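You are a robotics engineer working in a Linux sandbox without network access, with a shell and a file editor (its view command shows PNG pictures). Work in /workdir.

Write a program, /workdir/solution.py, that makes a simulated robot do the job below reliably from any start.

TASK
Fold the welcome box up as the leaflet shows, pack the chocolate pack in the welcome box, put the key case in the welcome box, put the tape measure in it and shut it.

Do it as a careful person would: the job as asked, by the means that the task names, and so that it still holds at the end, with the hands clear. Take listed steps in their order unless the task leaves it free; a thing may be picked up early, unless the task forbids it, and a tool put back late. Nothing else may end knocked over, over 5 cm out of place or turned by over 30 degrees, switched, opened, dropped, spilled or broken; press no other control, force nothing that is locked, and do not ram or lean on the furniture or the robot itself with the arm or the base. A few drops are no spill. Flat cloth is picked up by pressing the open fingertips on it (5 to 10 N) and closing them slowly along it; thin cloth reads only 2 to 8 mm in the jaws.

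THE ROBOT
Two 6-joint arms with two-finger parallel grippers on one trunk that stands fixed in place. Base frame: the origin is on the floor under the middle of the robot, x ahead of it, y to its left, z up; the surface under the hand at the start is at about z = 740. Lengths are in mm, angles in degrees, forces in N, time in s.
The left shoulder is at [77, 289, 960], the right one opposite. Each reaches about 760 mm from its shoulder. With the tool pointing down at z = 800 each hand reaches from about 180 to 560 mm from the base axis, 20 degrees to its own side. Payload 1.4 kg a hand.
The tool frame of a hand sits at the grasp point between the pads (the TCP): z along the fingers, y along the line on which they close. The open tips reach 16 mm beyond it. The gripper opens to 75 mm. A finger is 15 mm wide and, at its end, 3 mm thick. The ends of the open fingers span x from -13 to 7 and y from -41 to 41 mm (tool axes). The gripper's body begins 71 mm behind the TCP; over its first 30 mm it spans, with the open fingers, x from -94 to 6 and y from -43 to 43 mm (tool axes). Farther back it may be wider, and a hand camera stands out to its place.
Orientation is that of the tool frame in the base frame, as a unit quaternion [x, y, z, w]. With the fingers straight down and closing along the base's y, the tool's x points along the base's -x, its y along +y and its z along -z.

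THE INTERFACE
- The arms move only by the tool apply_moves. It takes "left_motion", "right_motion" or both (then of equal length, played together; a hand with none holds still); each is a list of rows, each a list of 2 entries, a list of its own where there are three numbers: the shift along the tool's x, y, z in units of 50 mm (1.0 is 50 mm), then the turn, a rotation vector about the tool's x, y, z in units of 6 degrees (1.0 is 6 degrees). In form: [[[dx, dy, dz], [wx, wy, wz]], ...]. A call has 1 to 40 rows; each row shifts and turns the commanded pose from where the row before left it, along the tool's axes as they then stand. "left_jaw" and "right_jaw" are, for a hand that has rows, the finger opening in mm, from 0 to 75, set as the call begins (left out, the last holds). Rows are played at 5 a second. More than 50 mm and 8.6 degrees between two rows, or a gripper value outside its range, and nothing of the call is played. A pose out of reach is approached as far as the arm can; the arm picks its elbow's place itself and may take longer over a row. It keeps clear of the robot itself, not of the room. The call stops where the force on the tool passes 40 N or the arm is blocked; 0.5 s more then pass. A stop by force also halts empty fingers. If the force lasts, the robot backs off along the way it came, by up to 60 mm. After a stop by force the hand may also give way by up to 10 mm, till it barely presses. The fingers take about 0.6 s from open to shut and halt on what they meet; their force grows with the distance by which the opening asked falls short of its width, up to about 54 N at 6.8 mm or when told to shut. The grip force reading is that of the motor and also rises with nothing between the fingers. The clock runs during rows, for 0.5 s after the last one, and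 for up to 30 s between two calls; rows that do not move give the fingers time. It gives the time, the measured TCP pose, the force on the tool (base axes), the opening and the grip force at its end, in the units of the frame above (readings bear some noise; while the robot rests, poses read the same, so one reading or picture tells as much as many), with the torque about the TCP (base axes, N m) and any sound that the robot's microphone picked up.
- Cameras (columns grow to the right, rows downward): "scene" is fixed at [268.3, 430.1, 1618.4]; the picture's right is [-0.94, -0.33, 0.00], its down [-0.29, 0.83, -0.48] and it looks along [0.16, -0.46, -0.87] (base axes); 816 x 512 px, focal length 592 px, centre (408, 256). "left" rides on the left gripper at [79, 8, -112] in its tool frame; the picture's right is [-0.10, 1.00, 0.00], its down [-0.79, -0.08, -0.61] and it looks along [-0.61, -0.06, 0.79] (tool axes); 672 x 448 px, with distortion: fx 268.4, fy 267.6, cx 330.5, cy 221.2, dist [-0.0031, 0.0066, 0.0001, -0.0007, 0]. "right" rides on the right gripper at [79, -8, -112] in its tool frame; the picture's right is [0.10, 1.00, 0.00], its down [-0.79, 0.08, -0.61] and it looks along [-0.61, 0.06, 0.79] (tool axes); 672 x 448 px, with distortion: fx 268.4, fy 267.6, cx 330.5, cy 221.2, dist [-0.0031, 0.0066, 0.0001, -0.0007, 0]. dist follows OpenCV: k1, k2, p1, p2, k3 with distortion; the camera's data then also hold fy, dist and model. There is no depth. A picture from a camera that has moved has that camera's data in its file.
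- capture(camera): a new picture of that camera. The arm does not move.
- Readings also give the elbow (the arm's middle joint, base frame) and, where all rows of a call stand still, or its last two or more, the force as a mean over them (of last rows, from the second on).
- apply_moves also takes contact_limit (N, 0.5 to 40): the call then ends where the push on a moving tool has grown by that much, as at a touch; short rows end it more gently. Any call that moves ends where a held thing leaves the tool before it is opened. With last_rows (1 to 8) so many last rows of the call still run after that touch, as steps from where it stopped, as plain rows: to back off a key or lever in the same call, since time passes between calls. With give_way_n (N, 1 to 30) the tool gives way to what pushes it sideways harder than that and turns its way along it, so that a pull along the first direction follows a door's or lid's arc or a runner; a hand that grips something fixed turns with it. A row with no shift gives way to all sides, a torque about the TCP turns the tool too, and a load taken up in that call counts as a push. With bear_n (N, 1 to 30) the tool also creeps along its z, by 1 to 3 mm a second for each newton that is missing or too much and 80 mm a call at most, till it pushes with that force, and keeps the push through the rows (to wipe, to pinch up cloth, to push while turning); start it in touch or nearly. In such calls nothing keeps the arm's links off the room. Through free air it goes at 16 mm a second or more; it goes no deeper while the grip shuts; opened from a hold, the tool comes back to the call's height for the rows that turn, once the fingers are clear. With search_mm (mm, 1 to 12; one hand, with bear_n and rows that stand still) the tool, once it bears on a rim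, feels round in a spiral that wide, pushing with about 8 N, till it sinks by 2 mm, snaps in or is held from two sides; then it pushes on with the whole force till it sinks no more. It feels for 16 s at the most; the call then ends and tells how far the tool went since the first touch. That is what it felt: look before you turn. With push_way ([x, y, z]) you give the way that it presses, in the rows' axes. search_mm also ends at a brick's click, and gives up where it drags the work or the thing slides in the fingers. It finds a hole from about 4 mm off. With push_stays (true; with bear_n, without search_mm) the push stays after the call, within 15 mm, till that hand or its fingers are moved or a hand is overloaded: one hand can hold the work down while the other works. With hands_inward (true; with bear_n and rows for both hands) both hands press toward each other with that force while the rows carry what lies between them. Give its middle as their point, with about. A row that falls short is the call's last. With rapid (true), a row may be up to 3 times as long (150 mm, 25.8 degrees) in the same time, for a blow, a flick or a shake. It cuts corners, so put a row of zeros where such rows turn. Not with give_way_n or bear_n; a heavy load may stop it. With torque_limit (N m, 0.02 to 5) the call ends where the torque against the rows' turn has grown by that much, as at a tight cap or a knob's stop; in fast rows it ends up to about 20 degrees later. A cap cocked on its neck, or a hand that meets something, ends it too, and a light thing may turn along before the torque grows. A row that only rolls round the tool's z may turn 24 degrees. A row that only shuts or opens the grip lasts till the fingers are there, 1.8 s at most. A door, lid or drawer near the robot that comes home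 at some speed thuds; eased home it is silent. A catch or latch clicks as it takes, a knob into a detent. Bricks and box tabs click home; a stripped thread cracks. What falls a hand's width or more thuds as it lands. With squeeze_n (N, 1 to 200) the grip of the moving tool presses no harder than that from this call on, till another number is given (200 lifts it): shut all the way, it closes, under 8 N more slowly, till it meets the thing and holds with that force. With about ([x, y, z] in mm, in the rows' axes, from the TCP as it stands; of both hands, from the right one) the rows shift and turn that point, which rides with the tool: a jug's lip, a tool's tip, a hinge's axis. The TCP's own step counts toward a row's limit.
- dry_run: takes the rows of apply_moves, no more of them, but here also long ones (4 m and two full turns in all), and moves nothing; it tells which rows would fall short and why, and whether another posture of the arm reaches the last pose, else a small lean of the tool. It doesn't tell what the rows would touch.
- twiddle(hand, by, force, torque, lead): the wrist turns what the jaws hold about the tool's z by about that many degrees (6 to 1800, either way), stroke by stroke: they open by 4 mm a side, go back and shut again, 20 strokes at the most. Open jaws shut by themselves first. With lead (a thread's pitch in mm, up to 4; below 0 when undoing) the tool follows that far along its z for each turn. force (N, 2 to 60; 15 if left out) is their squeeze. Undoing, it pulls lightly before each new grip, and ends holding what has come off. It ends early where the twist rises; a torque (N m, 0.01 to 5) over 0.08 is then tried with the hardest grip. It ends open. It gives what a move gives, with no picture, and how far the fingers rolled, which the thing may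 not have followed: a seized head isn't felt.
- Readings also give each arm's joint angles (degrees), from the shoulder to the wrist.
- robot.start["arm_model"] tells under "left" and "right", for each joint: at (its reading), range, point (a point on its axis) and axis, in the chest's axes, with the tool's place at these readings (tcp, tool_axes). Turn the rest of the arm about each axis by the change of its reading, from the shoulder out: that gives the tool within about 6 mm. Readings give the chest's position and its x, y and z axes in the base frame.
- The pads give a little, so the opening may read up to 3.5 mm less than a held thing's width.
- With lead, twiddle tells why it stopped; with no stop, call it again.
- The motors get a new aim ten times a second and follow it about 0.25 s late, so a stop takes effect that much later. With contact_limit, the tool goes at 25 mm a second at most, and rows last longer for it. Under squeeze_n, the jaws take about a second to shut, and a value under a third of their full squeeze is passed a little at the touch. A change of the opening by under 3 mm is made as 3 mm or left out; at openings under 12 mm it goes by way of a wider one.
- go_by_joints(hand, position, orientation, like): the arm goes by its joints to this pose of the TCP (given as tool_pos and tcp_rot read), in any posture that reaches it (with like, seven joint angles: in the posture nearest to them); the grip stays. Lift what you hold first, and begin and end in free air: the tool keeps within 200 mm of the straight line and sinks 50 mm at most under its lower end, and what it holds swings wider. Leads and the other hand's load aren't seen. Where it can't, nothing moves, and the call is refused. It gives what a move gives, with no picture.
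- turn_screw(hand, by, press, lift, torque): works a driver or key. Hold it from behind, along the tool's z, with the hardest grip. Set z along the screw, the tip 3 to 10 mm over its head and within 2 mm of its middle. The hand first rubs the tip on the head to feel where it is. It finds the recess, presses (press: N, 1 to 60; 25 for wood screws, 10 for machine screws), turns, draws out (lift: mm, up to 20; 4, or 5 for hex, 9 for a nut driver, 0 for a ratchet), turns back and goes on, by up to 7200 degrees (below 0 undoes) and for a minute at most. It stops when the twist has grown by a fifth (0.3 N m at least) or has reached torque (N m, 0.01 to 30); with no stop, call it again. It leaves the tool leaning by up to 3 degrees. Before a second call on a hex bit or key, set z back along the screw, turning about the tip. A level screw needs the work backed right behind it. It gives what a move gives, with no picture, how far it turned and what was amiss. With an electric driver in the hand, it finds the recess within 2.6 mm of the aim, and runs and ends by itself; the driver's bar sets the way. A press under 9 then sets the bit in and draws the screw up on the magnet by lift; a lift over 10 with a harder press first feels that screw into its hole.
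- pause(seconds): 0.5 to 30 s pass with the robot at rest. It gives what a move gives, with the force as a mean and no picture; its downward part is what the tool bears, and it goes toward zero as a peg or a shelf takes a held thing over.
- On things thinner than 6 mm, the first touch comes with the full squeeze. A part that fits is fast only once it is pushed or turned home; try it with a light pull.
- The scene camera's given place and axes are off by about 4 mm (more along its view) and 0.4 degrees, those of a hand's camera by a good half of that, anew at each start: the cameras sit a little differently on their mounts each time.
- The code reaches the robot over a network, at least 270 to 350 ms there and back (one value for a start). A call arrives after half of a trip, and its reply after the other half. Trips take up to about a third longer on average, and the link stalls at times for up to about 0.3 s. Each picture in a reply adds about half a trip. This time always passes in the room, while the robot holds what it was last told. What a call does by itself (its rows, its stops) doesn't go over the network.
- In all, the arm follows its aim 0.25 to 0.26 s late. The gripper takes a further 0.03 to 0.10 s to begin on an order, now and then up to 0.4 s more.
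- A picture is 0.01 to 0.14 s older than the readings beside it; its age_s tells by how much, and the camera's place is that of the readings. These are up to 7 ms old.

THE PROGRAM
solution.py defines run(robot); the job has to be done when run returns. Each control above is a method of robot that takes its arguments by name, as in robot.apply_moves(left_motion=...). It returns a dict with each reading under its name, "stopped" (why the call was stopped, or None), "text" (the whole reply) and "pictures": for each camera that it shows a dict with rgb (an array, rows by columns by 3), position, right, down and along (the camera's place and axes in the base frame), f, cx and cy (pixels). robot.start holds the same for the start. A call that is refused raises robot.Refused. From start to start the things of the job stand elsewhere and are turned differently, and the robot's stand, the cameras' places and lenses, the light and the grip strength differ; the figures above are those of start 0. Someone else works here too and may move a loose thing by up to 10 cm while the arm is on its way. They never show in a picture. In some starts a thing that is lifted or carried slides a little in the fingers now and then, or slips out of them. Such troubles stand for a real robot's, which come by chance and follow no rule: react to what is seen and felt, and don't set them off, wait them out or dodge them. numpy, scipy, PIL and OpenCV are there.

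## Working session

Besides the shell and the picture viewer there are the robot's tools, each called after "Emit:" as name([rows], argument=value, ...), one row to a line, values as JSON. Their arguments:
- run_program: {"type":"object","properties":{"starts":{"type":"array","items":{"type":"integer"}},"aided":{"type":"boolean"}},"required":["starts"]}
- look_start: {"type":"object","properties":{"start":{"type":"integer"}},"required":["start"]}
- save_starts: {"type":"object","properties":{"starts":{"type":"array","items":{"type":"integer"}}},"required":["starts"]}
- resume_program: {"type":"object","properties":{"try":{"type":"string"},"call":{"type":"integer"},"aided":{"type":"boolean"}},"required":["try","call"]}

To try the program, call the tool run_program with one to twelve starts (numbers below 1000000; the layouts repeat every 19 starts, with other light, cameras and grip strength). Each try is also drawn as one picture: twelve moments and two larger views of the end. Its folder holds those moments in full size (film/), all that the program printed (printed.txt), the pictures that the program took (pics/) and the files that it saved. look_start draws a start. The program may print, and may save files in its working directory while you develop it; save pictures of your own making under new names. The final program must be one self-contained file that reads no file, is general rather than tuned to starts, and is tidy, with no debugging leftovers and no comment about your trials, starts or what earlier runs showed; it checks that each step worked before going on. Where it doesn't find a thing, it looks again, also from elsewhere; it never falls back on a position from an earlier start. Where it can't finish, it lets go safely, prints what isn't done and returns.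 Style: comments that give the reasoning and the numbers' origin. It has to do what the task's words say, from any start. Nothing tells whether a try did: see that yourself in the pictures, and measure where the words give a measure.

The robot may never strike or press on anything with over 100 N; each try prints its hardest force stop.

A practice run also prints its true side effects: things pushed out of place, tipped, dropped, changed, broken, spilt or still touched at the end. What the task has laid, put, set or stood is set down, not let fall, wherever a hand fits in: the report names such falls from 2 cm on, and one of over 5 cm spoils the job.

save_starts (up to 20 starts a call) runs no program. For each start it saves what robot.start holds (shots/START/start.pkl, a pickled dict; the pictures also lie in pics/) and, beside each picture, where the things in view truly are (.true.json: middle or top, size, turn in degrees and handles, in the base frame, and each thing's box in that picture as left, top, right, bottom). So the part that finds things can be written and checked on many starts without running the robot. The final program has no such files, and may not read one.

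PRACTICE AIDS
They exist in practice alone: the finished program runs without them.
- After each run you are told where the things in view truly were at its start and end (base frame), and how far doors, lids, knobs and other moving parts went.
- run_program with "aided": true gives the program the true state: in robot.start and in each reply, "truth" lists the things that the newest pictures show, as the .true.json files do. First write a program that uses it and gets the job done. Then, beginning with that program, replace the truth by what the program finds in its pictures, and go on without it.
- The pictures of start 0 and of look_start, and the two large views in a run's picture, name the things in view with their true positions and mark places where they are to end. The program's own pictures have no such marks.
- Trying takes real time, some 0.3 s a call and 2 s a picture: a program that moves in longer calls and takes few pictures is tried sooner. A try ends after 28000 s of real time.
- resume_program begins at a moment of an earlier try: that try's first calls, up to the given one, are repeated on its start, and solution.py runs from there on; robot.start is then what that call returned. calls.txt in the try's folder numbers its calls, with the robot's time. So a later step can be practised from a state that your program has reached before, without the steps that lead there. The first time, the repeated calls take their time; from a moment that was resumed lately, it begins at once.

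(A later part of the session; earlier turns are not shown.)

```bash
cd /workdir; ls dev dev/p; wc -l dev/p/*.py; cat dev/build.sh
```

```text
dev:
arc.py
build.sh
ck.py
clear.py
dbg.py
drop.py
dry.py
dumps.py
e1.py
e10.py
e11.py
e12.py
e13.py
e14.py
e15.py
e16.py
e17.py
e18.py
e19.py
e2.py
e20.py
e21.py
e22.py
e23.py
e24.py
e25.py
e26.py
e27.py
e28.py
e29.py
e3.py
e30.py
e31.py
e32.py
e4.py
e40.py
e5.py
e6.py
e7.py
e8.py
e9.py
ed.py
err.sh
it.py
kin.py
last.sh
lg.sh
lib0.py
lid.sh
lidh.py
ll.sh
lp.sh
mont.py
p
p_066
p_082
p_095
p_old
reach.py
rect.py
st.py
steps.sh
stub.py
t1.py
t10.py
t11.py
t12.py
t13.py
t14.py
t15.py
t16.py
t2.py
t3.py
t4.py
t5.py
t6.py
t7.py
t8.py
t9.py
tuckopt.py
tuckopt2.py
tuckopt3.py
tuckopt4.py
tuckopt5.py
tucksim.py
vis0.py
vt.py

dev/p:
10_geom.py
20_arm.py
30_blank.py
40_vision.py
45_fingers.py
47_fit.py
48_things.py
50_rig.py
55_frames.py
60_survey.py
70_slide.py
75_across.py
80_walls.py
85_items.py
90_lid.py
99_run.py
    95 dev/p/10_geom.py
   122 dev/p/20_arm.py
    76 dev/p/30_blank.py
   126 dev/p/40_vision.py
    29 dev/p/45_fingers.py
   236 dev/p/47_fit.py
    77 dev/p/48_things.py
   309 dev/p/50_rig.py
   110 dev/p/55_frames.py
    66 dev/p/60_survey.py
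    81 dev/p/70_slide.py
   114 dev/p/75_across.py
   265 dev/p/80_walls.py
   352 dev/p/85_items.py
   252 dev/p/90_lid.py
   186 dev/p/99_run.py
  2496 total
#!/bin/bash
# build.sh experiment.py [checkpoint.pkl ...]
cd /workdir
cat dev/p/*.py dev/dbg.py $1 > solution.py; shift
if [ -n "$1" ]; then echo "CKPT = []" >> solution.py; for c in "$@"; do echo "CKPT.append('$(base64 -w0 $c)')" >> solution.py; done; fi
python3 -m py_compile solution.py
```

```bash
cd /workdir; cat dev/p/80_walls.py
```

```text
# ---------------------------------------------------------------- the walls

# Folded card keeps about 0.58 of the greatest angle at which it was held, once it has been held for three times its
# creep time of 4 s. So a wall that is to stand upright has to be bent almost flat and kept there.
SET_TIME = 12.0


def crosswise(rig):
    """The planes across the back and the front crease while the box stands turned, each worked by the hand on its side."""
    behind = "left" if place_of(rig.belief.box())[2] > 0 else "right"
    return Across(rig, behind, (1, 0)), Across(rig, OTHER[behind], (-1, 0), -24)


def overbend(rig, plane, stations, moment, pitch):
    """Push the front or back wall over with shut fingertips, let it take its set and ease it back."""
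    hand = plane.hand
    poses, pushes = plane.arc(HALF_DEPTH, stations, moment, pitch)
    rig.move({hand: poses}, 100, push={hand: pushes})
    state(rig, 'over')  # dev
    # From 135 degrees on the ears' roots wedge against the side flaps; another 4 N take the wall to about 145.
    rig.move({}, push={hand: pushes[-1] + 4 * unit(pushes[-1])})
    state(rig, 'firmer')  # dev
    rig.wait(SET_TIME)
    state(rig, 'held')  # dev
    poses, pushes = plane.arc(HALF_DEPTH, [stations[-1], (120, 55, 42), (66, 55, 30)], 0, pitch)
    rig.move({hand: poses}, 120, push={hand: pushes})


def fold_back(rig):
    """Fold the back wall up: first by the lid's far end, then right over with the fingertips."""
    back, front = crosswise(rig)
    far, near = back.hand, front.hand
    holder = Across(rig, near, (-1, 0))
    rig.travel({near: holder.at(14, 60, 45)}, jaws={near: 0})
    rig.move({near: holder.at(14, 12, 45)})
    rig.hold_down(near, holder.at(14, 1, 45, outer=3), 20)
    if rig.angles["back"] < 38:
        radius, angle = take_flap(rig, back, HALF_DEPTH, WALL + LID + TUCK, "tuck", 8, 29)
        rig.angles["back"] = 48
        swing_flap(rig, back, HALF_DEPTH, radius, [angle, 35, 60, 88, 96], 340)
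        state(rig, 'swung')  # dev
        rig.wait(7)
        swing_flap(rig, back, HALF_DEPTH, radius, [96, 88, 60, 56])
        rig.move({}, jaws={far: 30}, wait=2)
        rig.move({far: back.polar(HALF_DEPTH, radius + 55, 54, 54, 12)})
    begin = max(30, rig.angles["back"] - 20)
    rig.travel({far: [back.at(315, 150, 42, 10), back.at(270, 55, 28, 10)]}, jaws={far: 0})
    rig.move({far: back.arc(HALF_DEPTH, [(begin - 1, 55, 28), (begin, 55, 28)], 0, 10)[0]}, 140)
    state(rig, 'behind')  # dev
    rig.angles.update(back=85, lid=-3)
    stations = [(55, 55, 28), (80, 55, 32), (100, 55, 42), (135, 55, 52), (158, 53, 58)]
    overbend(rig, back, [(begin, 55, 28)] + [s for s in stations if s[0] > begin], 340, 10)
    rig.let_up()
    rig.move({far: [back.at(170, 70, 34, 10), back.at(240, 130, 50, 10)], near: [holder.at(30, 25, 45), holder.at(120, 120, 55)]}, 160)
    rig.belief.box_moved(5, 3)


def fold_front(rig):
    """Fold the front wall up. It is too short to be lifted by its edge, so the blank is tipped back by its lid first."""
    back, front = crosswise(rig)
    far, near = back.hand, front.hand
    holder = Across(rig, far, (1, 0), -24)
    rig.travel({near: [front.at(165, 50, 32), front.at(150, 5, 30)]}, jaws={near: 0})
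    if rig.angles["front"] < 20:
        radius, angle = take_flap(rig, back, HALF_DEPTH, WALL + LID + TUCK, "tuck", 8, 29)
        swing_flap(rig, back, HALF_DEPTH, radius, [angle, angle - 28])
        state(rig, 'tipped')  # dev
        begin = 14
        rig.move({near: front.at(114, 4, 30)}, 80)
        swing_flap(rig, back, HALF_DEPTH, radius, [angle - 28, angle - 4])
        rig.move({}, jaws={far: 30}, wait=2)
        rig.move({far: rig.eased(far, back.polar(HALF_DEPTH, radius + 50, angle - 4, angle - 4, 12))})
        state(rig, 'let go')  # dev
    else:
        begin = rig.angles["front"] - 12
        rig.move({near: front.arc(HALF_DEPTH, [(begin - 1, 55, 30), (begin, 55, 30)], 0)[0]}, 80)
        rig.travel({far: rig.eased(far, holder.at(170, 275, 70, 10))})
    inward = [rig.eased(far, T) for T in (holder.at(25, 275, 80, 10), holder.at(10, 140, 86, 5))] + [holder.at(14, 12, 84, 5)]
    rig.move({far: inward}, 160, jaws={far: 0})
    rig.hold_down(far, holder.at(16, 1, 83, 5), 22)
    state(rig, 'hold')  # dev
    rig.angles["front"] = 85
    stations = [(40, 55, 30), (75, 55, 32), (100, 55, 40), (158, 55, 42)]
    overbend(rig, front, [(begin, 55, 30)] + [s for s in stations if s[0] > begin], 240, 0)
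    rig.let_up()
    rig.move({near: [front.at(135, 60, 40), front.at(170, 120, 65)]}, 160)
    rig.move({far: inward[::-1] + [rig.eased(far, holder.at(200, 275, 75, 10))]}, 160)
    rig.belief.box_moved(4, 2)


def fold_ears(rig, hand):
    """Fold in the ears on one side that stand out, while the other hand holds the floor down."""
    other = OTHER[hand]

    def holder(v, z):
        return rig.belief.box() @ pose([5, 0, z], turn([0, -12, 0])) @ sided(other, (0, v, 0), -90, 20)

    def behind_ear(wall, angle, pitch, elevation, radius=38.0):
        """The tips 5 mm behind the ear, low on it so that the hand passes under the lid's wing; and the push there."""
        P = panel_poses({wall: rig.angles[wall], f"left {wall} ear": angle})[f"left {wall} ear"]
        up = HALF_DEPTH + np.interp(angle, [90, 130], [18, 13])
        point = carry(P, [up if wall == "back" else -up, 100 + radius, CARD / 2 - 5])
        return rig.eased(hand, inbox(rig, hand, point, 0, pitch, elevation), 1.5), (box_vector(rig, hand, 2.2 * P[:3, 2]) - 0.5 * UP) * (angle > 0)

    rig.travel({other: holder(25, 110)}, jaws={other: 0})
    rig.move({other: holder(25, 12)}, 140)
    rig.hold_down(other, holder(25, 3), 18)
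    rig.travel({hand: inbox(rig, hand, (0, 225, 70), 0, 5, 45)}, jaws={hand: 0})
    for wall, way in (("back", 1), ("front", -1)):
        name = f"{hand} {wall} ear"
        if rig.angles[name] >= EAR_IN:
            continue
        angles = [min(rig.angles[name], 0) - 22, -10, 10, 30, 50, 70, 90, 110, 130, 150 if way > 0 else 143]
        # Behind the back ear the hand has to lean forward as it comes round, to stay off the back wall.
        leans = [(np.interp(a, [30, 90, 150], [0, 20, 32]), np.interp(a, [30, 150], [38, 32])) if way > 0 else (0, 42) for a in angles]
        poses, pushes = zip(*[behind_ear(wall, a, *lean) for a, lean in zip(angles, leans)])
        behind = abs(carry(inv(rig.belief.box()) @ poses[0], TIP)[0]) + 12
        around = [rig.eased(hand, inbox(rig, hand, point, 0, 0, 40), 1.5) for point in ((85 * way, 205, 45), (behind * way, 172, 22))]
        rig.move({hand: around + [poses[0]]}, 160)
        rig.angles[name] = 92
        rig.move({hand: list(poses[1:])}, 120, push={hand: pushes[1:]})
        state(rig, 'ear', [hand])  # dev
        rig.wait(8)
        path = [*poses[-2:4:-1], behind_ear(wall, 60, *leans[5], 70)[0], inbox(rig, hand, (0, 205, 55), 0, 8, 42)]
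        rig.move({hand: path}, 160, push={hand: np.zeros((len(path), 3))})
    rig.let_up()
    rig.move({other: [holder(25, 20), holder(25, 120)]}, 160)
    rig.move({hand: inbox(rig, hand, (-20, 230, 120), -20, 10, 65)}, 160)
    rig.belief.box_moved(4, 2)


def square_walls(rig, hand):
    """Folding the ears leaves both walls leaning out, and the ears then stand too high for the side walls to roll over.

    One hand sets the front wall upright and keeps it so; the other brings the back wall forward by the lid's wing."""
    other = OTHER[hand]
    front, back, lid = (rig.angles[name] for name in ("front", "back", "lid"))
    wing = rig.angles[hand + " wing"] + 8
    rig.travel({other: on_front(rig, other, front, 110), hand: on_wing(rig, hand, wing, lid, back, 90, 70)}, jaws={other: 36, hand: 50})
    rig.move({other: on_front(rig, other, front), hand: on_wing(rig, hand, wing, lid, back)}, 80)
    rig.move({}, jaws=dict.fromkeys(HANDS, 0), wait=4)
    state(rig, 'pinch %.1f %.1f' % (rig.width('left'), rig.width('right')))  # dev
    if min(rig.width(h) for h in HANDS) < 1:
        raise Snag("the fingers missed the front wall or the wing")
    rig.angles.update(front=85, back=85, lid=lid + 2)
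    rig.move({other: on_front(rig, other, 91)}, 60, push={other: -5 * UP})
    rig.move({hand: [on_wing(rig, hand, wing, *angles) for angles in np.linspace([lid, back], [lid + 5, 93], 4)[1:]]}, 80)
    state(rig, 'upright')  # dev
    rig.wait(2)
    rig.move({other: on_front(rig, other, 87), hand: on_wing(rig, hand, wing, lid + 3, 87)}, 60, push={other: np.zeros(3)})
    rig.move({}, jaws=dict.fromkeys(HANDS, 30), wait=2)
    rig.move({other: on_front(rig, other, 87, 110), hand: on_wing(rig, hand, wing, lid + 3, 87, 90, 70)})
    rig.belief.box_moved(4, 2)


def rolled(rig, hand):
    return rig.angles[hand + " top"] + rig.angles[hand + " inner"]


def roll_side(rig, hand):
    """Fold the outer side wall up and roll its inner wall over the ears."""
    plane = Across(rig, hand, (0, SIDE[hand]), -4)

    def behind_inner(outer, roll, opening=70.0, off=3.0):
        """The inner finger just behind the inner wall, which is rolled by `roll` from the outer one; and the wall's normal.

        The hand leans more and more to the front, to stay off the lid's wing and the other hand."""
        P = panel_poses({"left outer": outer, "left top": roll / 2, "left inner": roll / 2})["left inner"]
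        point = carry(P, [0, 227, CARD / 2 - off])
        elevation = np.interp(outer + roll, [50, 70, 100, 145, 175, 205, 220], [36, 38, 49, 55, 73, 88, 90])
        pitch = np.interp(outer + roll, [50, 145, 210, 240], [22, 30, 37, 44])
        return plane.at(*point[1:], elevation, pitch, -opening / 2), plane.force(*P[1:3, 2])

    outer, roll = rig.angles[hand + " outer"], rolled(rig, hand)
    if outer < 35 and roll < 45:
        radius, angle = take_flap(rig, plane, HALF_WIDTH, SIDE_FLAP, hand + " inner", 7, 18)
        rig.angles[hand + " outer"], outer, roll = 47, 47, 6
        swing_flap(rig, plane, HALF_WIDTH, radius, [angle, 35, 60, 88], 200)
        state(rig, 'swung', [hand])  # dev
        rig.wait(5)
        swing_flap(rig, plane, HALF_WIDTH, radius, [88, 60, 56])
        rig.move({}, jaws={hand: 30}, wait=1)
        rig.move({hand: plane.polar(HALF_WIDTH, 170, 56, 56, 12)})
    rig.angles.update({hand + " outer": 52, hand + " top": 45, hand + " inner": 40})
    if roll < 45:
        # The inner finger raises the flap and rolls it over.
        entry = behind_inner(outer - 7, roll)[0]
        rig.travel({hand: rig.eased(hand, entry @ pose([0, 0, -55]))}, jaws={hand: 70})
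        rig.move({hand: entry})
        state(rig, 'behind', [hand])  # dev
        for stations, force in ((((55, 12), (68, 18), (80, 22), (87, 30)), 1.5), (((86, 45), (86, 60), (86, 75)), 3)):
            poses, normals = zip(*[behind_inner(max(o, outer), max(r, roll + 5)) for o, r in stations])
            rig.move({hand: list(poses)}, 80, push={hand: force * np.array(normals)})
            state(rig, 'roll', [hand])  # dev
    else:
        # A flap that has sprung back half rolled would only roll further, so the outer finger raises it. Pictures hardly
        # tell how far it has sprung back, so the finger starts below the 50 degrees at which it comes to rest.
        angles = np.linspace(min(outer, 50) - 14, 90, 6)
        poses = [plane.at(HALF_WIDTH + 55 * cosd(a) + 3 * sind(a), 55 * sind(a), 34, 22, 35) for a in angles]
        rig.travel({hand: rig.eased(hand, poses[0] @ pose([0, 0, -55]))}, jaws={hand: 70})
        rig.move({hand: poses}, 80, push={hand: plane.force(-2.5, 0)})
        state(rig, 'raised', [hand])  # dev
    # The outer finger ends up behind the outer wall and keeps it upright.
    for roll, opening, u in ((90, 60, 0), (105, 57, 6), (120, 53, 15), (135, 45, 26), (150, 35, 38)):
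        rig.move({hand: pose(box_vector(rig, hand, (u, 0, 0))) @ behind_inner(89, roll, opening)[0]}, 60, jaws={hand: opening}, push={hand: plane.force(-1, -2.5)})
        state(rig, 'roll %d' % roll, [hand])  # dev
        if rig.tip(hand)[2] > carry(rig.goal[hand], TIP)[2] + 12:
            raise Snag("the inner wall is caught on an ear")
    rig.angles.update({hand + " outer": 90, hand + " top": 86, hand + " inner": 94})


def floor_holder(rig, hand, z):
    """Shut fingertips over the floor at the hand's own end of the box, leaning to the front, away from the lid."""
    return inbox(rig, hand, (-5, 57, z), 0, 25, 82)


def fold_side(rig, hand):
    """Roll one side wall over and lock it, while the other hand holds the floor down."""
    other, rig.rolling = OTHER[hand], hand
    rig.travel({other: floor_holder(rig, other, 110)}, jaws={other: 0})
    rig.move({other: floor_holder(rig, other, 15)}, 140)
    rig.hold_down(other, floor_holder(rig, other, 5), 18)
    if rig.clicks[hand]:      # one tab is home already and keeps the wall rolled
        rig.travel({hand: astride(rig, hand, 94, 105)}, jaws={hand: 40})
        rig.move({hand: astride(rig, hand, 92, 36)}, 80)
    else:
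        roll_side(rig, hand)
    lock_side(rig, hand)
    rig.let_up()
    rig.move({other: [floor_holder(rig, other, z) for z in (30, 120)]}, 140)
    rig.belief.box_moved(4, 2)


def astride(rig, hand, v, z):
    """The jaws astride the side wall and leaning along it, so that the palm can press on its top."""
    return inbox(rig, hand, (34, v, z), 0, 45)


def lock_side(rig, hand):
    """Seat the inner wall's two tabs in the floor.

    They scrape over the floor to their slots as the jaws close on the doubled wall, which is 9.3 mm thick. A hard squeeze
    would then hold the inner wall up, so the jaws are only just closed to that width, again and again, while the palm bears
    on the wall's top. It takes 24 N there to bring the tabs right home."""
    rig.move({hand: astride(rig, hand, 92, 28)}, 60, jaws={hand: 28}, push={hand: np.zeros(3), OTHER[hand]: -12 * UP})
    rig.bearing[hand] = PALM
    for v, opening in ((95, 22), (98, 17), (99, 13)):
        rig.move({hand: astride(rig, hand, v, 24)}, 60, jaws={hand: opening}, wait=1)
    for newtons, opening in ((0, 9), (10, 9), (12, 8), (16, 9), (16, 8.5), (20, 9), (0, 7), (20, 8), (24, 9), (24, 8.5)):
        rig.move({hand: astride(rig, hand, 99, 18 if newtons else 21)}, push={hand: -newtons * UP})
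        rig.move({}, jaws={hand: opening}, wait=7)
        state(rig, 'squeezed %d %.1f %.0f' % (newtons, rig.width(hand), rig.reply[hand + '_grip_force']), [hand])  # dev
        rig.move({}, jaws={hand: 14}, wait=2)
        if rig.locked(hand):
            break
    rig.move({hand: astride(rig, hand, 99, 18)}, push={hand: -26 * UP}, wait=3)
    state(rig, 'pressed', [hand])  # dev
    for opening in (9, 16):
        rig.move({}, jaws={hand: opening}, wait=4)
    state(rig, 'pressed', [hand])  # dev
    rig.move({}, push={hand: np.zeros(3)})
    rig.bearing[hand] = TIP
    rig.move({hand: [astride(rig, hand, 100, 45), inbox(rig, hand, (10, 105, 110), 0, 30)]}, 100)
```

```bash
cd /workdir; cat dev/p/99_run.py dev/p/50_rig.py
```

```text
# ---------------------------------------------------------------- the job

WALL_UP, EAR_IN, WING_IN = 76, 76, 84     # least angles at which the next fold still clears these panels


def attempt(rig, what, done, step, first=None, look=inspect, tries=4):
    """Repeat a step until a look shows it done, and tell whether it is. `first` has to be seen to before each try."""
    for _ in range(tries):
        if done():
            break
        try:
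            if first:
                first()
            log('>>', what)  # dev
            mark(rig, what)  # dev
            step()
            look(rig)
        except Snag as snag:
            print(f"{what}: {snag}; looking again")
            log('SNAG', snag)  # dev
            recover(rig, look)
    return done()


def achieve(rig, what, *how, **options):
    """Attempt a step without which the job cannot go on."""
    if not attempt(rig, what, *how, **options):
        raise GiveUp(what)


def recover(rig, look):
    rig.belief.box_moved(15, 8)
    for _ in range(3):
        try:
            back_off(rig)
            return look(rig)
        except Snag as snag:
            print(f"backing off: {snag}")
            log('SNAG AGAIN', snag)  # dev
    raise GiveUp("getting the hands clear")


def stands_at(rig, goal, shift, angle):
    miss = abs(place_of(rig.belief.box()) - goal)
    return miss[:2].max() < shift and miss[2] < angle


def clear_way(rig, room, margin=4):
    """Move aside whatever lies nearer than `margin` to where the card and the fingers are going."""
    for _ in range(len(ITEMS) + 2):
        name = next(iter(room.in_the_way(margin)), None)
        if name is None:
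            return
        achieve(rig, f"moving the {name} aside", lambda: name not in room.in_the_way(margin), lambda: set_aside(rig, name, room),
                look=lambda rig: find_items(rig, name))
        if rig.angles["back"] > 20:
            inspect(rig)


def straighten(rig, room, shift=15, angle=5):
    """Bring the box to where both arms reach all its parts."""
    if rig.cramped:
        shift, angle, rig.cramped = 7, 2.5, False
    attempt(rig, "setting the box straight", lambda: stands_at(rig, room.home, shift, angle), lambda: shift_box(rig, room.home),
            lambda: clear_way(rig, room), tries=6)
    if not stands_at(rig, room.home, 35, 12):
        raise GiveUp("setting the box straight")


def raise_walls(rig, room):
    """Steps 1 and 2 of the leaflet. The hands work on these walls from the sides, so the blank is turned for them."""
    if rig.angles['left back ear'] > 50: return  # dev
    if rig.angles['back'] < 20:  # dev
        achieve(rig, "turning the blank", lambda: stands_at(rig, room.turned, 25, 8), lambda: swing_blank(rig, room.turned),
                lambda: clear_way(rig, room, 16))
    for wall, fold in (("back", fold_back), ("front", fold_front)):
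        achieve(rig, f"folding the {wall} wall up", lambda: rig.angles[wall] >= WALL_UP, lambda: fold(rig), lambda: clear_way(rig, room))


def turn_in_ears(rig, room, hand, least=EAR_IN):
    """Step 3 of the leaflet."""
    achieve(rig, f"folding the {hand} ears in", lambda: min(rig.angles[f"{hand} {wall} ear"] for wall in ("front", "back")) >= least,
            lambda: fold_ears(rig, hand), lambda: straighten(rig, room, 18, 6))


def close_side(rig, room, hand):
    """Steps 4 and 5 of the leaflet."""
    def prepare():
        flat = rig.angles[hand + " outer"] < 20
        if flat:
            turn_in_ears(rig, room, hand, EAR_IN - 8)
        if not any(map(rig.locked, HANDS)):
            # The wing that is pinched stays a little bent, so it had better be the far one, unless this flap is in the way.
            # A roll that failed has dragged the back wall out to about 83 degrees, where it is hard to tell from upright.
            least, tries = (81, 3) if flat else (87, 1)
            attempt(rig, "setting the walls upright", lambda: min(rig.angles["front"], rig.angles["back"]) >= least,
                    lambda: square_walls(rig, OTHER[hand] if flat else hand), lambda: straighten(rig, room, 22, 8), tries=tries)
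        straighten(rig, room, 18, 7)
        clear_way(rig, room)

    achieve(rig, f"rolling the {hand} side wall", lambda: rig.locked(hand), lambda: fold_side(rig, hand), prepare)


def fold_box(rig, room):
    raise_walls(rig, room)
    for hand in HANDS:
        if not rig.locked('left'):  # dev
            turn_in_ears(rig, room, hand)
    for hand in HANDS:
        close_side(rig, room, hand)
        # With one side locked the back wall stands firm, and the lid can be bent out of the hands' way.
        if not rig.packed:  # dev
            achieve(rig, "bending the lid back", lambda: rig.angles["lid"] < -10, lambda: open_lid(rig), lambda: straighten(rig, room, 22, 8))


def make_room(rig, room, name):
    """Slide the box away from a thing that has fallen against it. Straightening the box then moves that thing aside."""
    if name in rig.items:
        u, v, _ = carry(inv(rig.belief.box()), item_corners(name, rig.items[name])).T
        if abs(v).min() < 125 and u.min() < 70 and u.max() > -70:
            shift_box(rig, place_of(rig.belief.box()) - [0, np.sign(v.mean()) * 85, 0])
            inspect(rig)
            find_items(rig, name)
    straighten(rig, room, 25, 10)


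def pack_box(rig, room):
    for name in ITEMS:
        achieve(rig, f"packing the {name}", lambda: name in rig.packed, lambda: pack(rig, name, room),
                lambda: make_room(rig, room, name), lambda rig: check_packed(rig, name, room), tries=6)


def close_box(rig, room):
    """Steps 6 and 7 of the leaflet."""
    angles = rig.angles

    def wings():
        return min(angles[hand + " wing"] for hand in HANDS)

    def ready():
        straighten(rig, room)

    def fold_flaps():
        if angles["lid"] > 65:      # only the tuck flap, when it is inside, keeps the lid so far down
            return
        achieve(rig, "lifting the lid again", lambda: angles["lid"] < 14, lambda: lift_lid(rig))
        achieve(rig, "folding the wings in", lambda: wings() >= 35, lambda: swing_wings(rig), ready)
        achieve(rig, "squaring the wings", lambda: wings() >= WING_IN, lambda: clamp_wings(rig), ready)
        achieve(rig, "folding the tuck flap", lambda: angles["tuck"] >= TUCK_REST - 8, lambda: crease_tuck(rig), ready)
        ready()

    # The pictures read a shut lid up to 4 degrees too low.
    achieve(rig, "shutting the lid", lambda: angles["lid"] >= 85.5, lambda: shut_lid(rig), fold_flaps, lambda rig: inspect(rig, LOW))


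def job(rig):
    if not hasattr(rig, 'room'):  # dev
        survey(rig)
        rig.room = Workspace(rig)
        gauge(rig)  # dev
        find_items(rig, *ITEMS)
    room = rig.room
    fold_box(rig, room)
    pack_box(rig, room)
    close_box(rig, room)


def left_undone(rig):
    undone = [] if all(map(rig.locked, HANDS)) else ["the box is not folded up"]
    undone += [f"the {name} is not packed" for name in ITEMS if name not in rig.packed]
    return undone + ["the lid is not shut"]


def run(robot):
    rig = Rig(robot)
    try:
        job(rig)
        print("The box is folded, packed and shut.")
    except (GiveUp, Snag, robot.Refused) as trouble:
        print(f"Gave up ({trouble}): {'; '.join(left_undone(rig))}.")
        try:
            back_off(rig)
        except (Snag, robot.Refused) as trouble:
            print(f"The hands could not be drawn back ({trouble}).")


# ---------------------------------------------------------------- moving the hands by their true poses

ROW_TIME = 0.2


def tip_at(point, rotation, on_tool=TIP):
    """The tool pose that puts a point of the tool on `point`."""
    return pose(np.asarray(point, float) - rotation @ on_tool, rotation)


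class Rig:
    """Both arms and the cameras. Poses are true ones; the hidden errors and the joints' friction are made up for."""

    def __init__(self, robot):
        self.robot, self.reply = robot, robot.start
        axes = Rotation.from_matrix(np.array(self.reply["chest axes"]).T).as_matrix()
        self.arms = {h: Arm(self.reply["arm_model"][h], pose(self.reply["chest position"], axes)) for h in HANDS}
        self.belief = Belief()
        self.camera = dict(CAMERA_MOUNT)
        self.wanted, self.lead, self.command, self.goal, self.push = {}, {}, {}, {}, {}
        self.astray, self.holder, self.rolling = True, None, HANDS[0]
        self.cramped = False                            # whether a pose was out of reach since the box was last set straight
        self.clicks = dict.fromkeys(HANDS, 0)           # heard while each side wall was the one being rolled
        self.bearing = dict.fromkeys(HANDS, TIP)        # the point of each tool that pushes
        self.items, self.packed = {}, []                # where the things on the table were last seen; those in the box
        self.askew = {}                                 # where a thing lies that has fallen into the box
        self.seen = dict.fromkeys(CREASES, 0.0)         # the creases' angles as last seen
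        self.angles = dict(self.seen)                   # and as the steps since then should have left them
        self.regain()

    def errors(self, hand, mean=None):
        return (self.belief.mean if mean is None else mean)[Belief.PART[hand]]

    def read_pose(self, hand):
        return pose(self.reply[hand + "_tool_pos"], Rotation.from_quat(self.reply[hand + "_tcp_rot"]).as_matrix())

    def joints(self, hand, read=None):
        """Motor angles, from the tool's pose because that reads finer than the angles do."""
        listed = np.array(self.reply[hand + "_joint angles"])[JOINTS]
        return self.arms[hand].inverse(self.read_pose(hand) if read is None else read, listed)[0]

    def where(self, hand):
        return self.arms[hand].true_pose(self.joints(hand), self.errors(hand))

    def force(self, hand):
        return np.array(self.reply[hand + "_force"], float)

    def width(self, hand):
        return self.reply[hand + "_grip_width"]

    def take_over(self, hand):
        """Rows are steps from the commanded pose, which no reading tells: set it to where the hand is."""
        try:
            self.reply = self.robot.go_by_joints(hand=hand, position=list(self.reply[hand + "_tool_pos"]),
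                                                 orientation=list(self.reply[hand + "_tcp_rot"]),
                                                 like=list(self.reply[hand + "_joint angles"]))
        except self.robot.Refused:
            pass
        self.rest(hand)

    def rest(self, hand):
        self.command[hand], self.wanted[hand] = self.read_pose(hand), self.joints(hand)
        self.lead[hand], self.goal[hand], self.push[hand] = np.zeros(6), self.where(hand), np.zeros(3)

    def halt(self, commands):
        """Give up both hands' goals. `commands` are those that the robot still holds."""
        for hand in HANDS:
            self.rest(hand)
        self.command.update(commands)

    def tip(self, hand):
        return carry(self.where(hand), TIP)

    def load(self, hand):
        """The force that the fingertips put on what they touch, from how far the joints lag their command."""
        q = self.joints(hand)
        lag = self.arms[hand].inverse(self.command[hand], q)[0] - q - self.lead[hand]
        return np.linalg.lstsq(self.arms[hand].giving(q) / JOINT_LAG[:, None], lag / JOINT_LAG, rcond=None)[0]

    def firmer(self, hand):
        """The push that would have kept the fingertips on their goal against what they meet now."""
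        q = self.joints(hand)
        T, points, axes = self.arms[hand].forward(q)
        soft = np.cross(axes, carry(T, TIP) - points).T @ np.radians(self.arms[hand].giving(q))
        return self.push[hand] + np.linalg.solve(soft, carry(self.goal[hand], TIP) - self.tip(hand))

    def reach(self, hand, poses):
        """The least distance of any joint from its stop over these poses (degrees; below 0: out of reach)."""
        q, least = self.wanted[hand], np.inf
        for T in poses:
            q, room = self.arms[hand].aim(T, q, self.errors(hand))
            least = min(least, room)
            if room < 0:
                break
        return least

    def eased(self, hand, T, room=6.0):
        """The pose with its tips swung away from the shoulder just far enough to keep every joint `room` from its stop."""
        tip = carry(T, TIP)
        axis = unit(np.cross(tip - self.arms[hand].points[0], UP))
        for angle in range(0, 61, 4):
            swung = tip_at(tip, turn(angle * axis) @ T[:3, :3])
            if self.posture(hand, swung)[1] > room:
                return swung
        return T

    def posture(self, hand, T):
        """Motor angles for a pose, found from the rest posture turned toward it, and their distance from the stops."""
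        arm = self.arms[hand]
        was, now = arm.tool[:3, 3] - arm.points[0], T[:3, 3] - arm.points[0]
        q = arm.zero + [np.degrees(np.arctan2(np.cross(was, now) @ arm.axes[0], was[:2] @ now[:2])), 20, -10, -30, 0, 0]
        seed, _, axes = arm.forward(q)
        roll = turn_of(T[:3, :3] @ seed[:3, :3].T) @ axes[5]
        return arm.aim(T, q + [0, 0, 0, 0, 0, roll], self.errors(hand))

    def way(self, hand, T, start=None):
        """Poses up to T with the tips on a straight line and the wrist's joints turning evenly, clear of their stops."""
        start = self.goal[hand] if start is None else start
        first, last = self.posture(hand, start)[0], self.posture(hand, T)[0]
        poses = []
        for t in np.linspace(0, 1, 7)[1:-1]:
            even = self.arms[hand].true_pose(first + t * (last - first), self.errors(hand))
            straight = tip_at((1 - t) * carry(start, TIP) + t * carry(T, TIP), even[:3, :3])
            poses.append(self.eased(hand, straight, 3))
        return poses + [T]

    def _aim(self, hand, q):
        """The pose to command for motor angles q: they need a lead for the joints' friction and for the push."""
        arm = self.arms[hand]
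        self.wanted[hand] = q
        return arm.forward(q + self.lead[hand] + arm.giving(q, self.bearing[hand]) @ self.push[hand])[0]

    def _play(self, aims, jaws, holding=False, **options):
        """Play lists of commanded poses. A stop by force, or by the loss of what a hand is `holding`, is a snag."""
        count = max(len(a) for a in aims.values())
        moving, stops = {*aims, *jaws}, 0
        aims = {h: aims.get(h, [self.command[h]] * count) for h in HANDS}
        done = 0
        while done < count:
            rows, ends, before = {h: [] for h in HANDS}, [], dict(self.command)
            while done + len(ends) < count and len(rows["left"]) < 32:
                starts, goals = dict(self.command), {h: aims[h][done + len(ends)] for h in HANDS}
                gaps = np.array([gap(starts[h], goals[h]) for h in HANDS])
                # A row may shift by 50 mm and turn by 8.6 degrees.
                parts = int(max(np.linalg.norm(gaps[:, :3], axis=1).max() / 45, np.linalg.norm(gaps[:, 3:], axis=1).max() / 8)) + 1
                for hand in HANDS:
                    for part in range(parts):
                        T = between(starts[hand], goals[hand], (part + 1) / parts)
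                        step, self.command[hand] = gap(self.command[hand], T), T
                        rows[hand].append([(step[:3] / 50).tolist(), (step[3:] / 6).tolist()])
                ends.append(len(rows["left"]))
            try:
                self.hear(self.robot.apply_moves(**{h + "_motion": rows[h] for h in moving},
                                                 **{h + "_jaw": float(w) for h, w in jaws.items()}, **options))
            except self.robot.Refused as refusal:
                self.halt(before)
                raise Snag(f"a move was refused: {refusal}") from None
            stopped = self.reply["stopped"]
            if not stopped:
                # An arm that falls short of a pose keeps its command. Its soft joints make up for a few millimetres.
                if max(map(float, re.findall(r"short by ([\d.]+) mm", self.reply["text"])), default=0) > 12:
                    self.halt(dict(self.command))
                    raise Snag("an arm fell short of its pose")
                done += len(ends)
                continue
            # Any stop sets both commands to the measured poses. Two kinds are no reason to end the move: card that slides
            # between the fingers is taken for a thing lost, and a hand that bears on the box feels every jolt of the card.
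            self.astray, stops = True, stops + 1
            row = re.search(r"row (\d+)", stopped)
            slid = "left the tool" in stopped and not holding and stops <= 6
            jolted = "force" in stopped and stops <= 2 and any(f"({h} hand)" in stopped and self.push[h][2] < -8 for h in HANDS)
            if not slid and not jolted:
                self.halt({})
                raise Snag(stopped)
            self.command, moving = {h: self.read_pose(h) for h in HANDS}, set(HANDS)
            done += min(np.searchsorted(ends, int(row.group(1))), len(ends) - 1) if row else len(ends) - 1

    def hear(self, reply):
        self.reply = reply
        self.clicks[self.rolling] += str(reply.get("heard")).count("click")

    def locked(self, hand):
        """Whether both tabs of that side wall have clicked home."""
        return self.clicks[hand] >= 2

    def wait(self, seconds):
        self.hear(self.robot.pause(seconds=seconds))

    def regain(self):
        """With both hands in free air, make the commanded poses known again after a stop."""
        if self.astray:
            for hand in HANDS:
                self.take_over(hand)
            self.astray = False

    def move(self, paths, speed=120.0, jaws=None, wait=0, push=None, **options):
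        """Take each hand through its poses (lists of equal length, passed together) at `speed` mm/s.

        `push` gives the force that a hand's tips are to exert, for the last pose or for each; it lasts until it is changed."""
        jaws, push = jaws or {}, push or {}
        paths = {h: [self.goal[h]] + (list(p) if isinstance(p, list) else [p]) for h, p in paths.items()}
        legs = max([len(p) for p in paths.values()], default=2 if push else 0)
        braced = self.holder and OTHER[self.holder] in push and self.holder not in push
        paths.update({h: [self.goal[h]] * legs for h in (HANDS if braced else push) if h not in paths})
        forces = {}
        for hand in paths:
            asked = np.array(push.get(hand, self.push[hand]), float)
            forces[hand] = np.linspace(self.push[hand], asked, legs) if asked.ndim == 1 else np.vstack([self.push[hand], asked])
        if braced:
            # The hand that holds the box down takes half of the other's level push; the table's friction takes the rest.
            forces[self.holder][1:, :2] = -0.5 * forces[OTHER[self.holder]][1:, :2]
        dense = {h: [] for h in paths}
        for leg in range(1, legs):
            gaps = np.array([gap(p[leg - 1], p[leg]) for p in paths.values()])
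            shift, angle = np.linalg.norm(gaps[:, :3], axis=1).max(), np.linalg.norm(gaps[:, 3:], axis=1).max()
            rise = max(np.linalg.norm(f[leg] - f[leg - 1]) for f in forces.values())
            # A turn counts as 3 mm a degree. A row may turn 8.6 degrees at most, and each newton turns it by up to 1.5.
            count = int(np.ceil(max(max(shift, 3 * angle) / (speed * ROW_TIME), (angle + 1.5 * rise) / 6.5, 1e-6)))
            for hand, path in paths.items():
                f = forces[hand]
                dense[hand] += [(between(path[leg - 1], path[leg], t), f[leg - 1] + t * (f[leg] - f[leg - 1]))
                                for t in np.arange(1, count + 1) / count]
        angles = {}
        for hand, stations in dense.items():
            q, angles[hand] = self.wanted[hand], []
            for T, _ in stations:
                q, room = self.arms[hand].aim(T, q, self.errors(hand))
                if room < 0.5:
                    self.cramped = True
                    log('joints', q)  # dev
                    raise Snag(f"the {hand} hand cannot reach {np.round(T[:3, 3])}")
                angles[hand].append(q)
        aims = {}
        for hand, qs in angles.items():
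            aims[hand] = []
            for q, (_, force) in zip(qs, dense[hand]):
                self.lead[hand] = np.clip(self.lead[hand] + 3 * (q - self.wanted[hand]), -JOINT_LAG, JOINT_LAG)
                self.push[hand] = force
                aims[hand].append(self._aim(hand, q))
            self.goal[hand] = paths[hand][-1]
        aims = {h: aims.get(h) or [self.command[h]] for h in {*aims, *jaws}}
        count = max(len(a) for a in aims.values()) + wait
        self._play({h: (a + a[-1:] * count)[:count] for h, a in aims.items()}, jaws, **options)

    def travel(self, stops, speed=180.0, **options):
        """Take the hands through free air by way of their stops."""
        paths = {}
        for hand, poses in stops.items():
            poses = poses if isinstance(poses, list) else [poses]
            paths[hand] = [T for start, end in zip([self.goal[hand]] + poses, poses) for T in self.way(hand, end, start)]
        count = max(len(p) for p in paths.values())
        self.move({h: (p + p[-1:] * count)[:count] for h, p in paths.items()}, speed, **options)

    def hold_down(self, hand, T, newtons):
        """Set shut fingertips on the box's floor at T, from just above, and keep them pressed there."""
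        self.move({hand: T}, 40)
        self.move({}, push={hand: -newtons * UP})
        self.holder = hand

    def let_up(self):
        hand, self.holder = self.holder, None
        self.move({}, push={hand: np.zeros(3)})

    def settle(self, *hands, within=0.8):
        """Nudge free hands until the readings put them on their goals."""
        for _ in range(3):
            off = [h for h in hands if np.linalg.norm(gap(self.goal[h], self.where(h))[:3]) > within]
            if not off:
                return
            aims = {}
            for hand in off:
                q = self.arms[hand].aim(self.goal[hand], self.wanted[hand], self.errors(hand))[0]
                miss, lead = q - self.joints(hand), self.lead[hand]
                # A joint that must turn back first has to cross its friction band.
                back = (miss * lead < 0) & (abs(miss) > 0.08)
                self.lead[hand] = np.clip(np.where(back, 0.7 * np.sign(miss) * JOINT_LAG, lead + 0.8 * miss), -1.5, 1.5)
                aims[hand] = [self._aim(hand, q)]
            self._play(aims, {})

    def look(self, name):
        return Picture(name, self.robot.capture(camera=name)["pictures"][name])

    def viewpoint(self, picture):
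        """A function from the filter's state to the true pose of the camera that took a picture."""
        if picture.name == "scene":
            return lambda mean: picture.given @ small(mean[Belief.PART["scene"]])
        hand, arm = picture.name, self.arms[picture.name]
        q = self.joints(hand, picture.given @ inv(CAMERA_MOUNT[hand]))
        weight = arm.weight(q)
        return lambda mean: arm.true_pose(q, self.errors(hand, mean), weight) @ self.camera[hand]

    def view(self, name):
        picture = self.look(name)
        return View(picture, self.viewpoint(picture)(self.belief.mean), self.camera.get(name))

    def sight_blank(self, picture):
        """Learn from the edges of the flat blank. Tells whether they were found where they were expected."""
        camera = self.viewpoint(picture)
        T, H = self.belief.linear(lambda mean: inv(self.belief.box(mean)) @ camera(mean), [picture.name, "box"])
        # Play in the joints shifts a hand's camera by about 0.7 mm and 0.15 degrees from picture to picture.
        play = [0.01] * 6 if picture.name == "scene" else [0.7] * 3 + [0.15] * 3
        prior = H @ self.belief.cov @ H.T + np.diag(play) ** 2
        change, cov, count = fit_flat_edges(picture, T, prior, *edge_points(PANELS)[:2])
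        log('sight', picture.name, count, change)  # dev
        if count >= 55:       # a clear view shows 100 to 230 edge points
            self.belief.learn(H, prior, change, cov)
        return count >= 55
```

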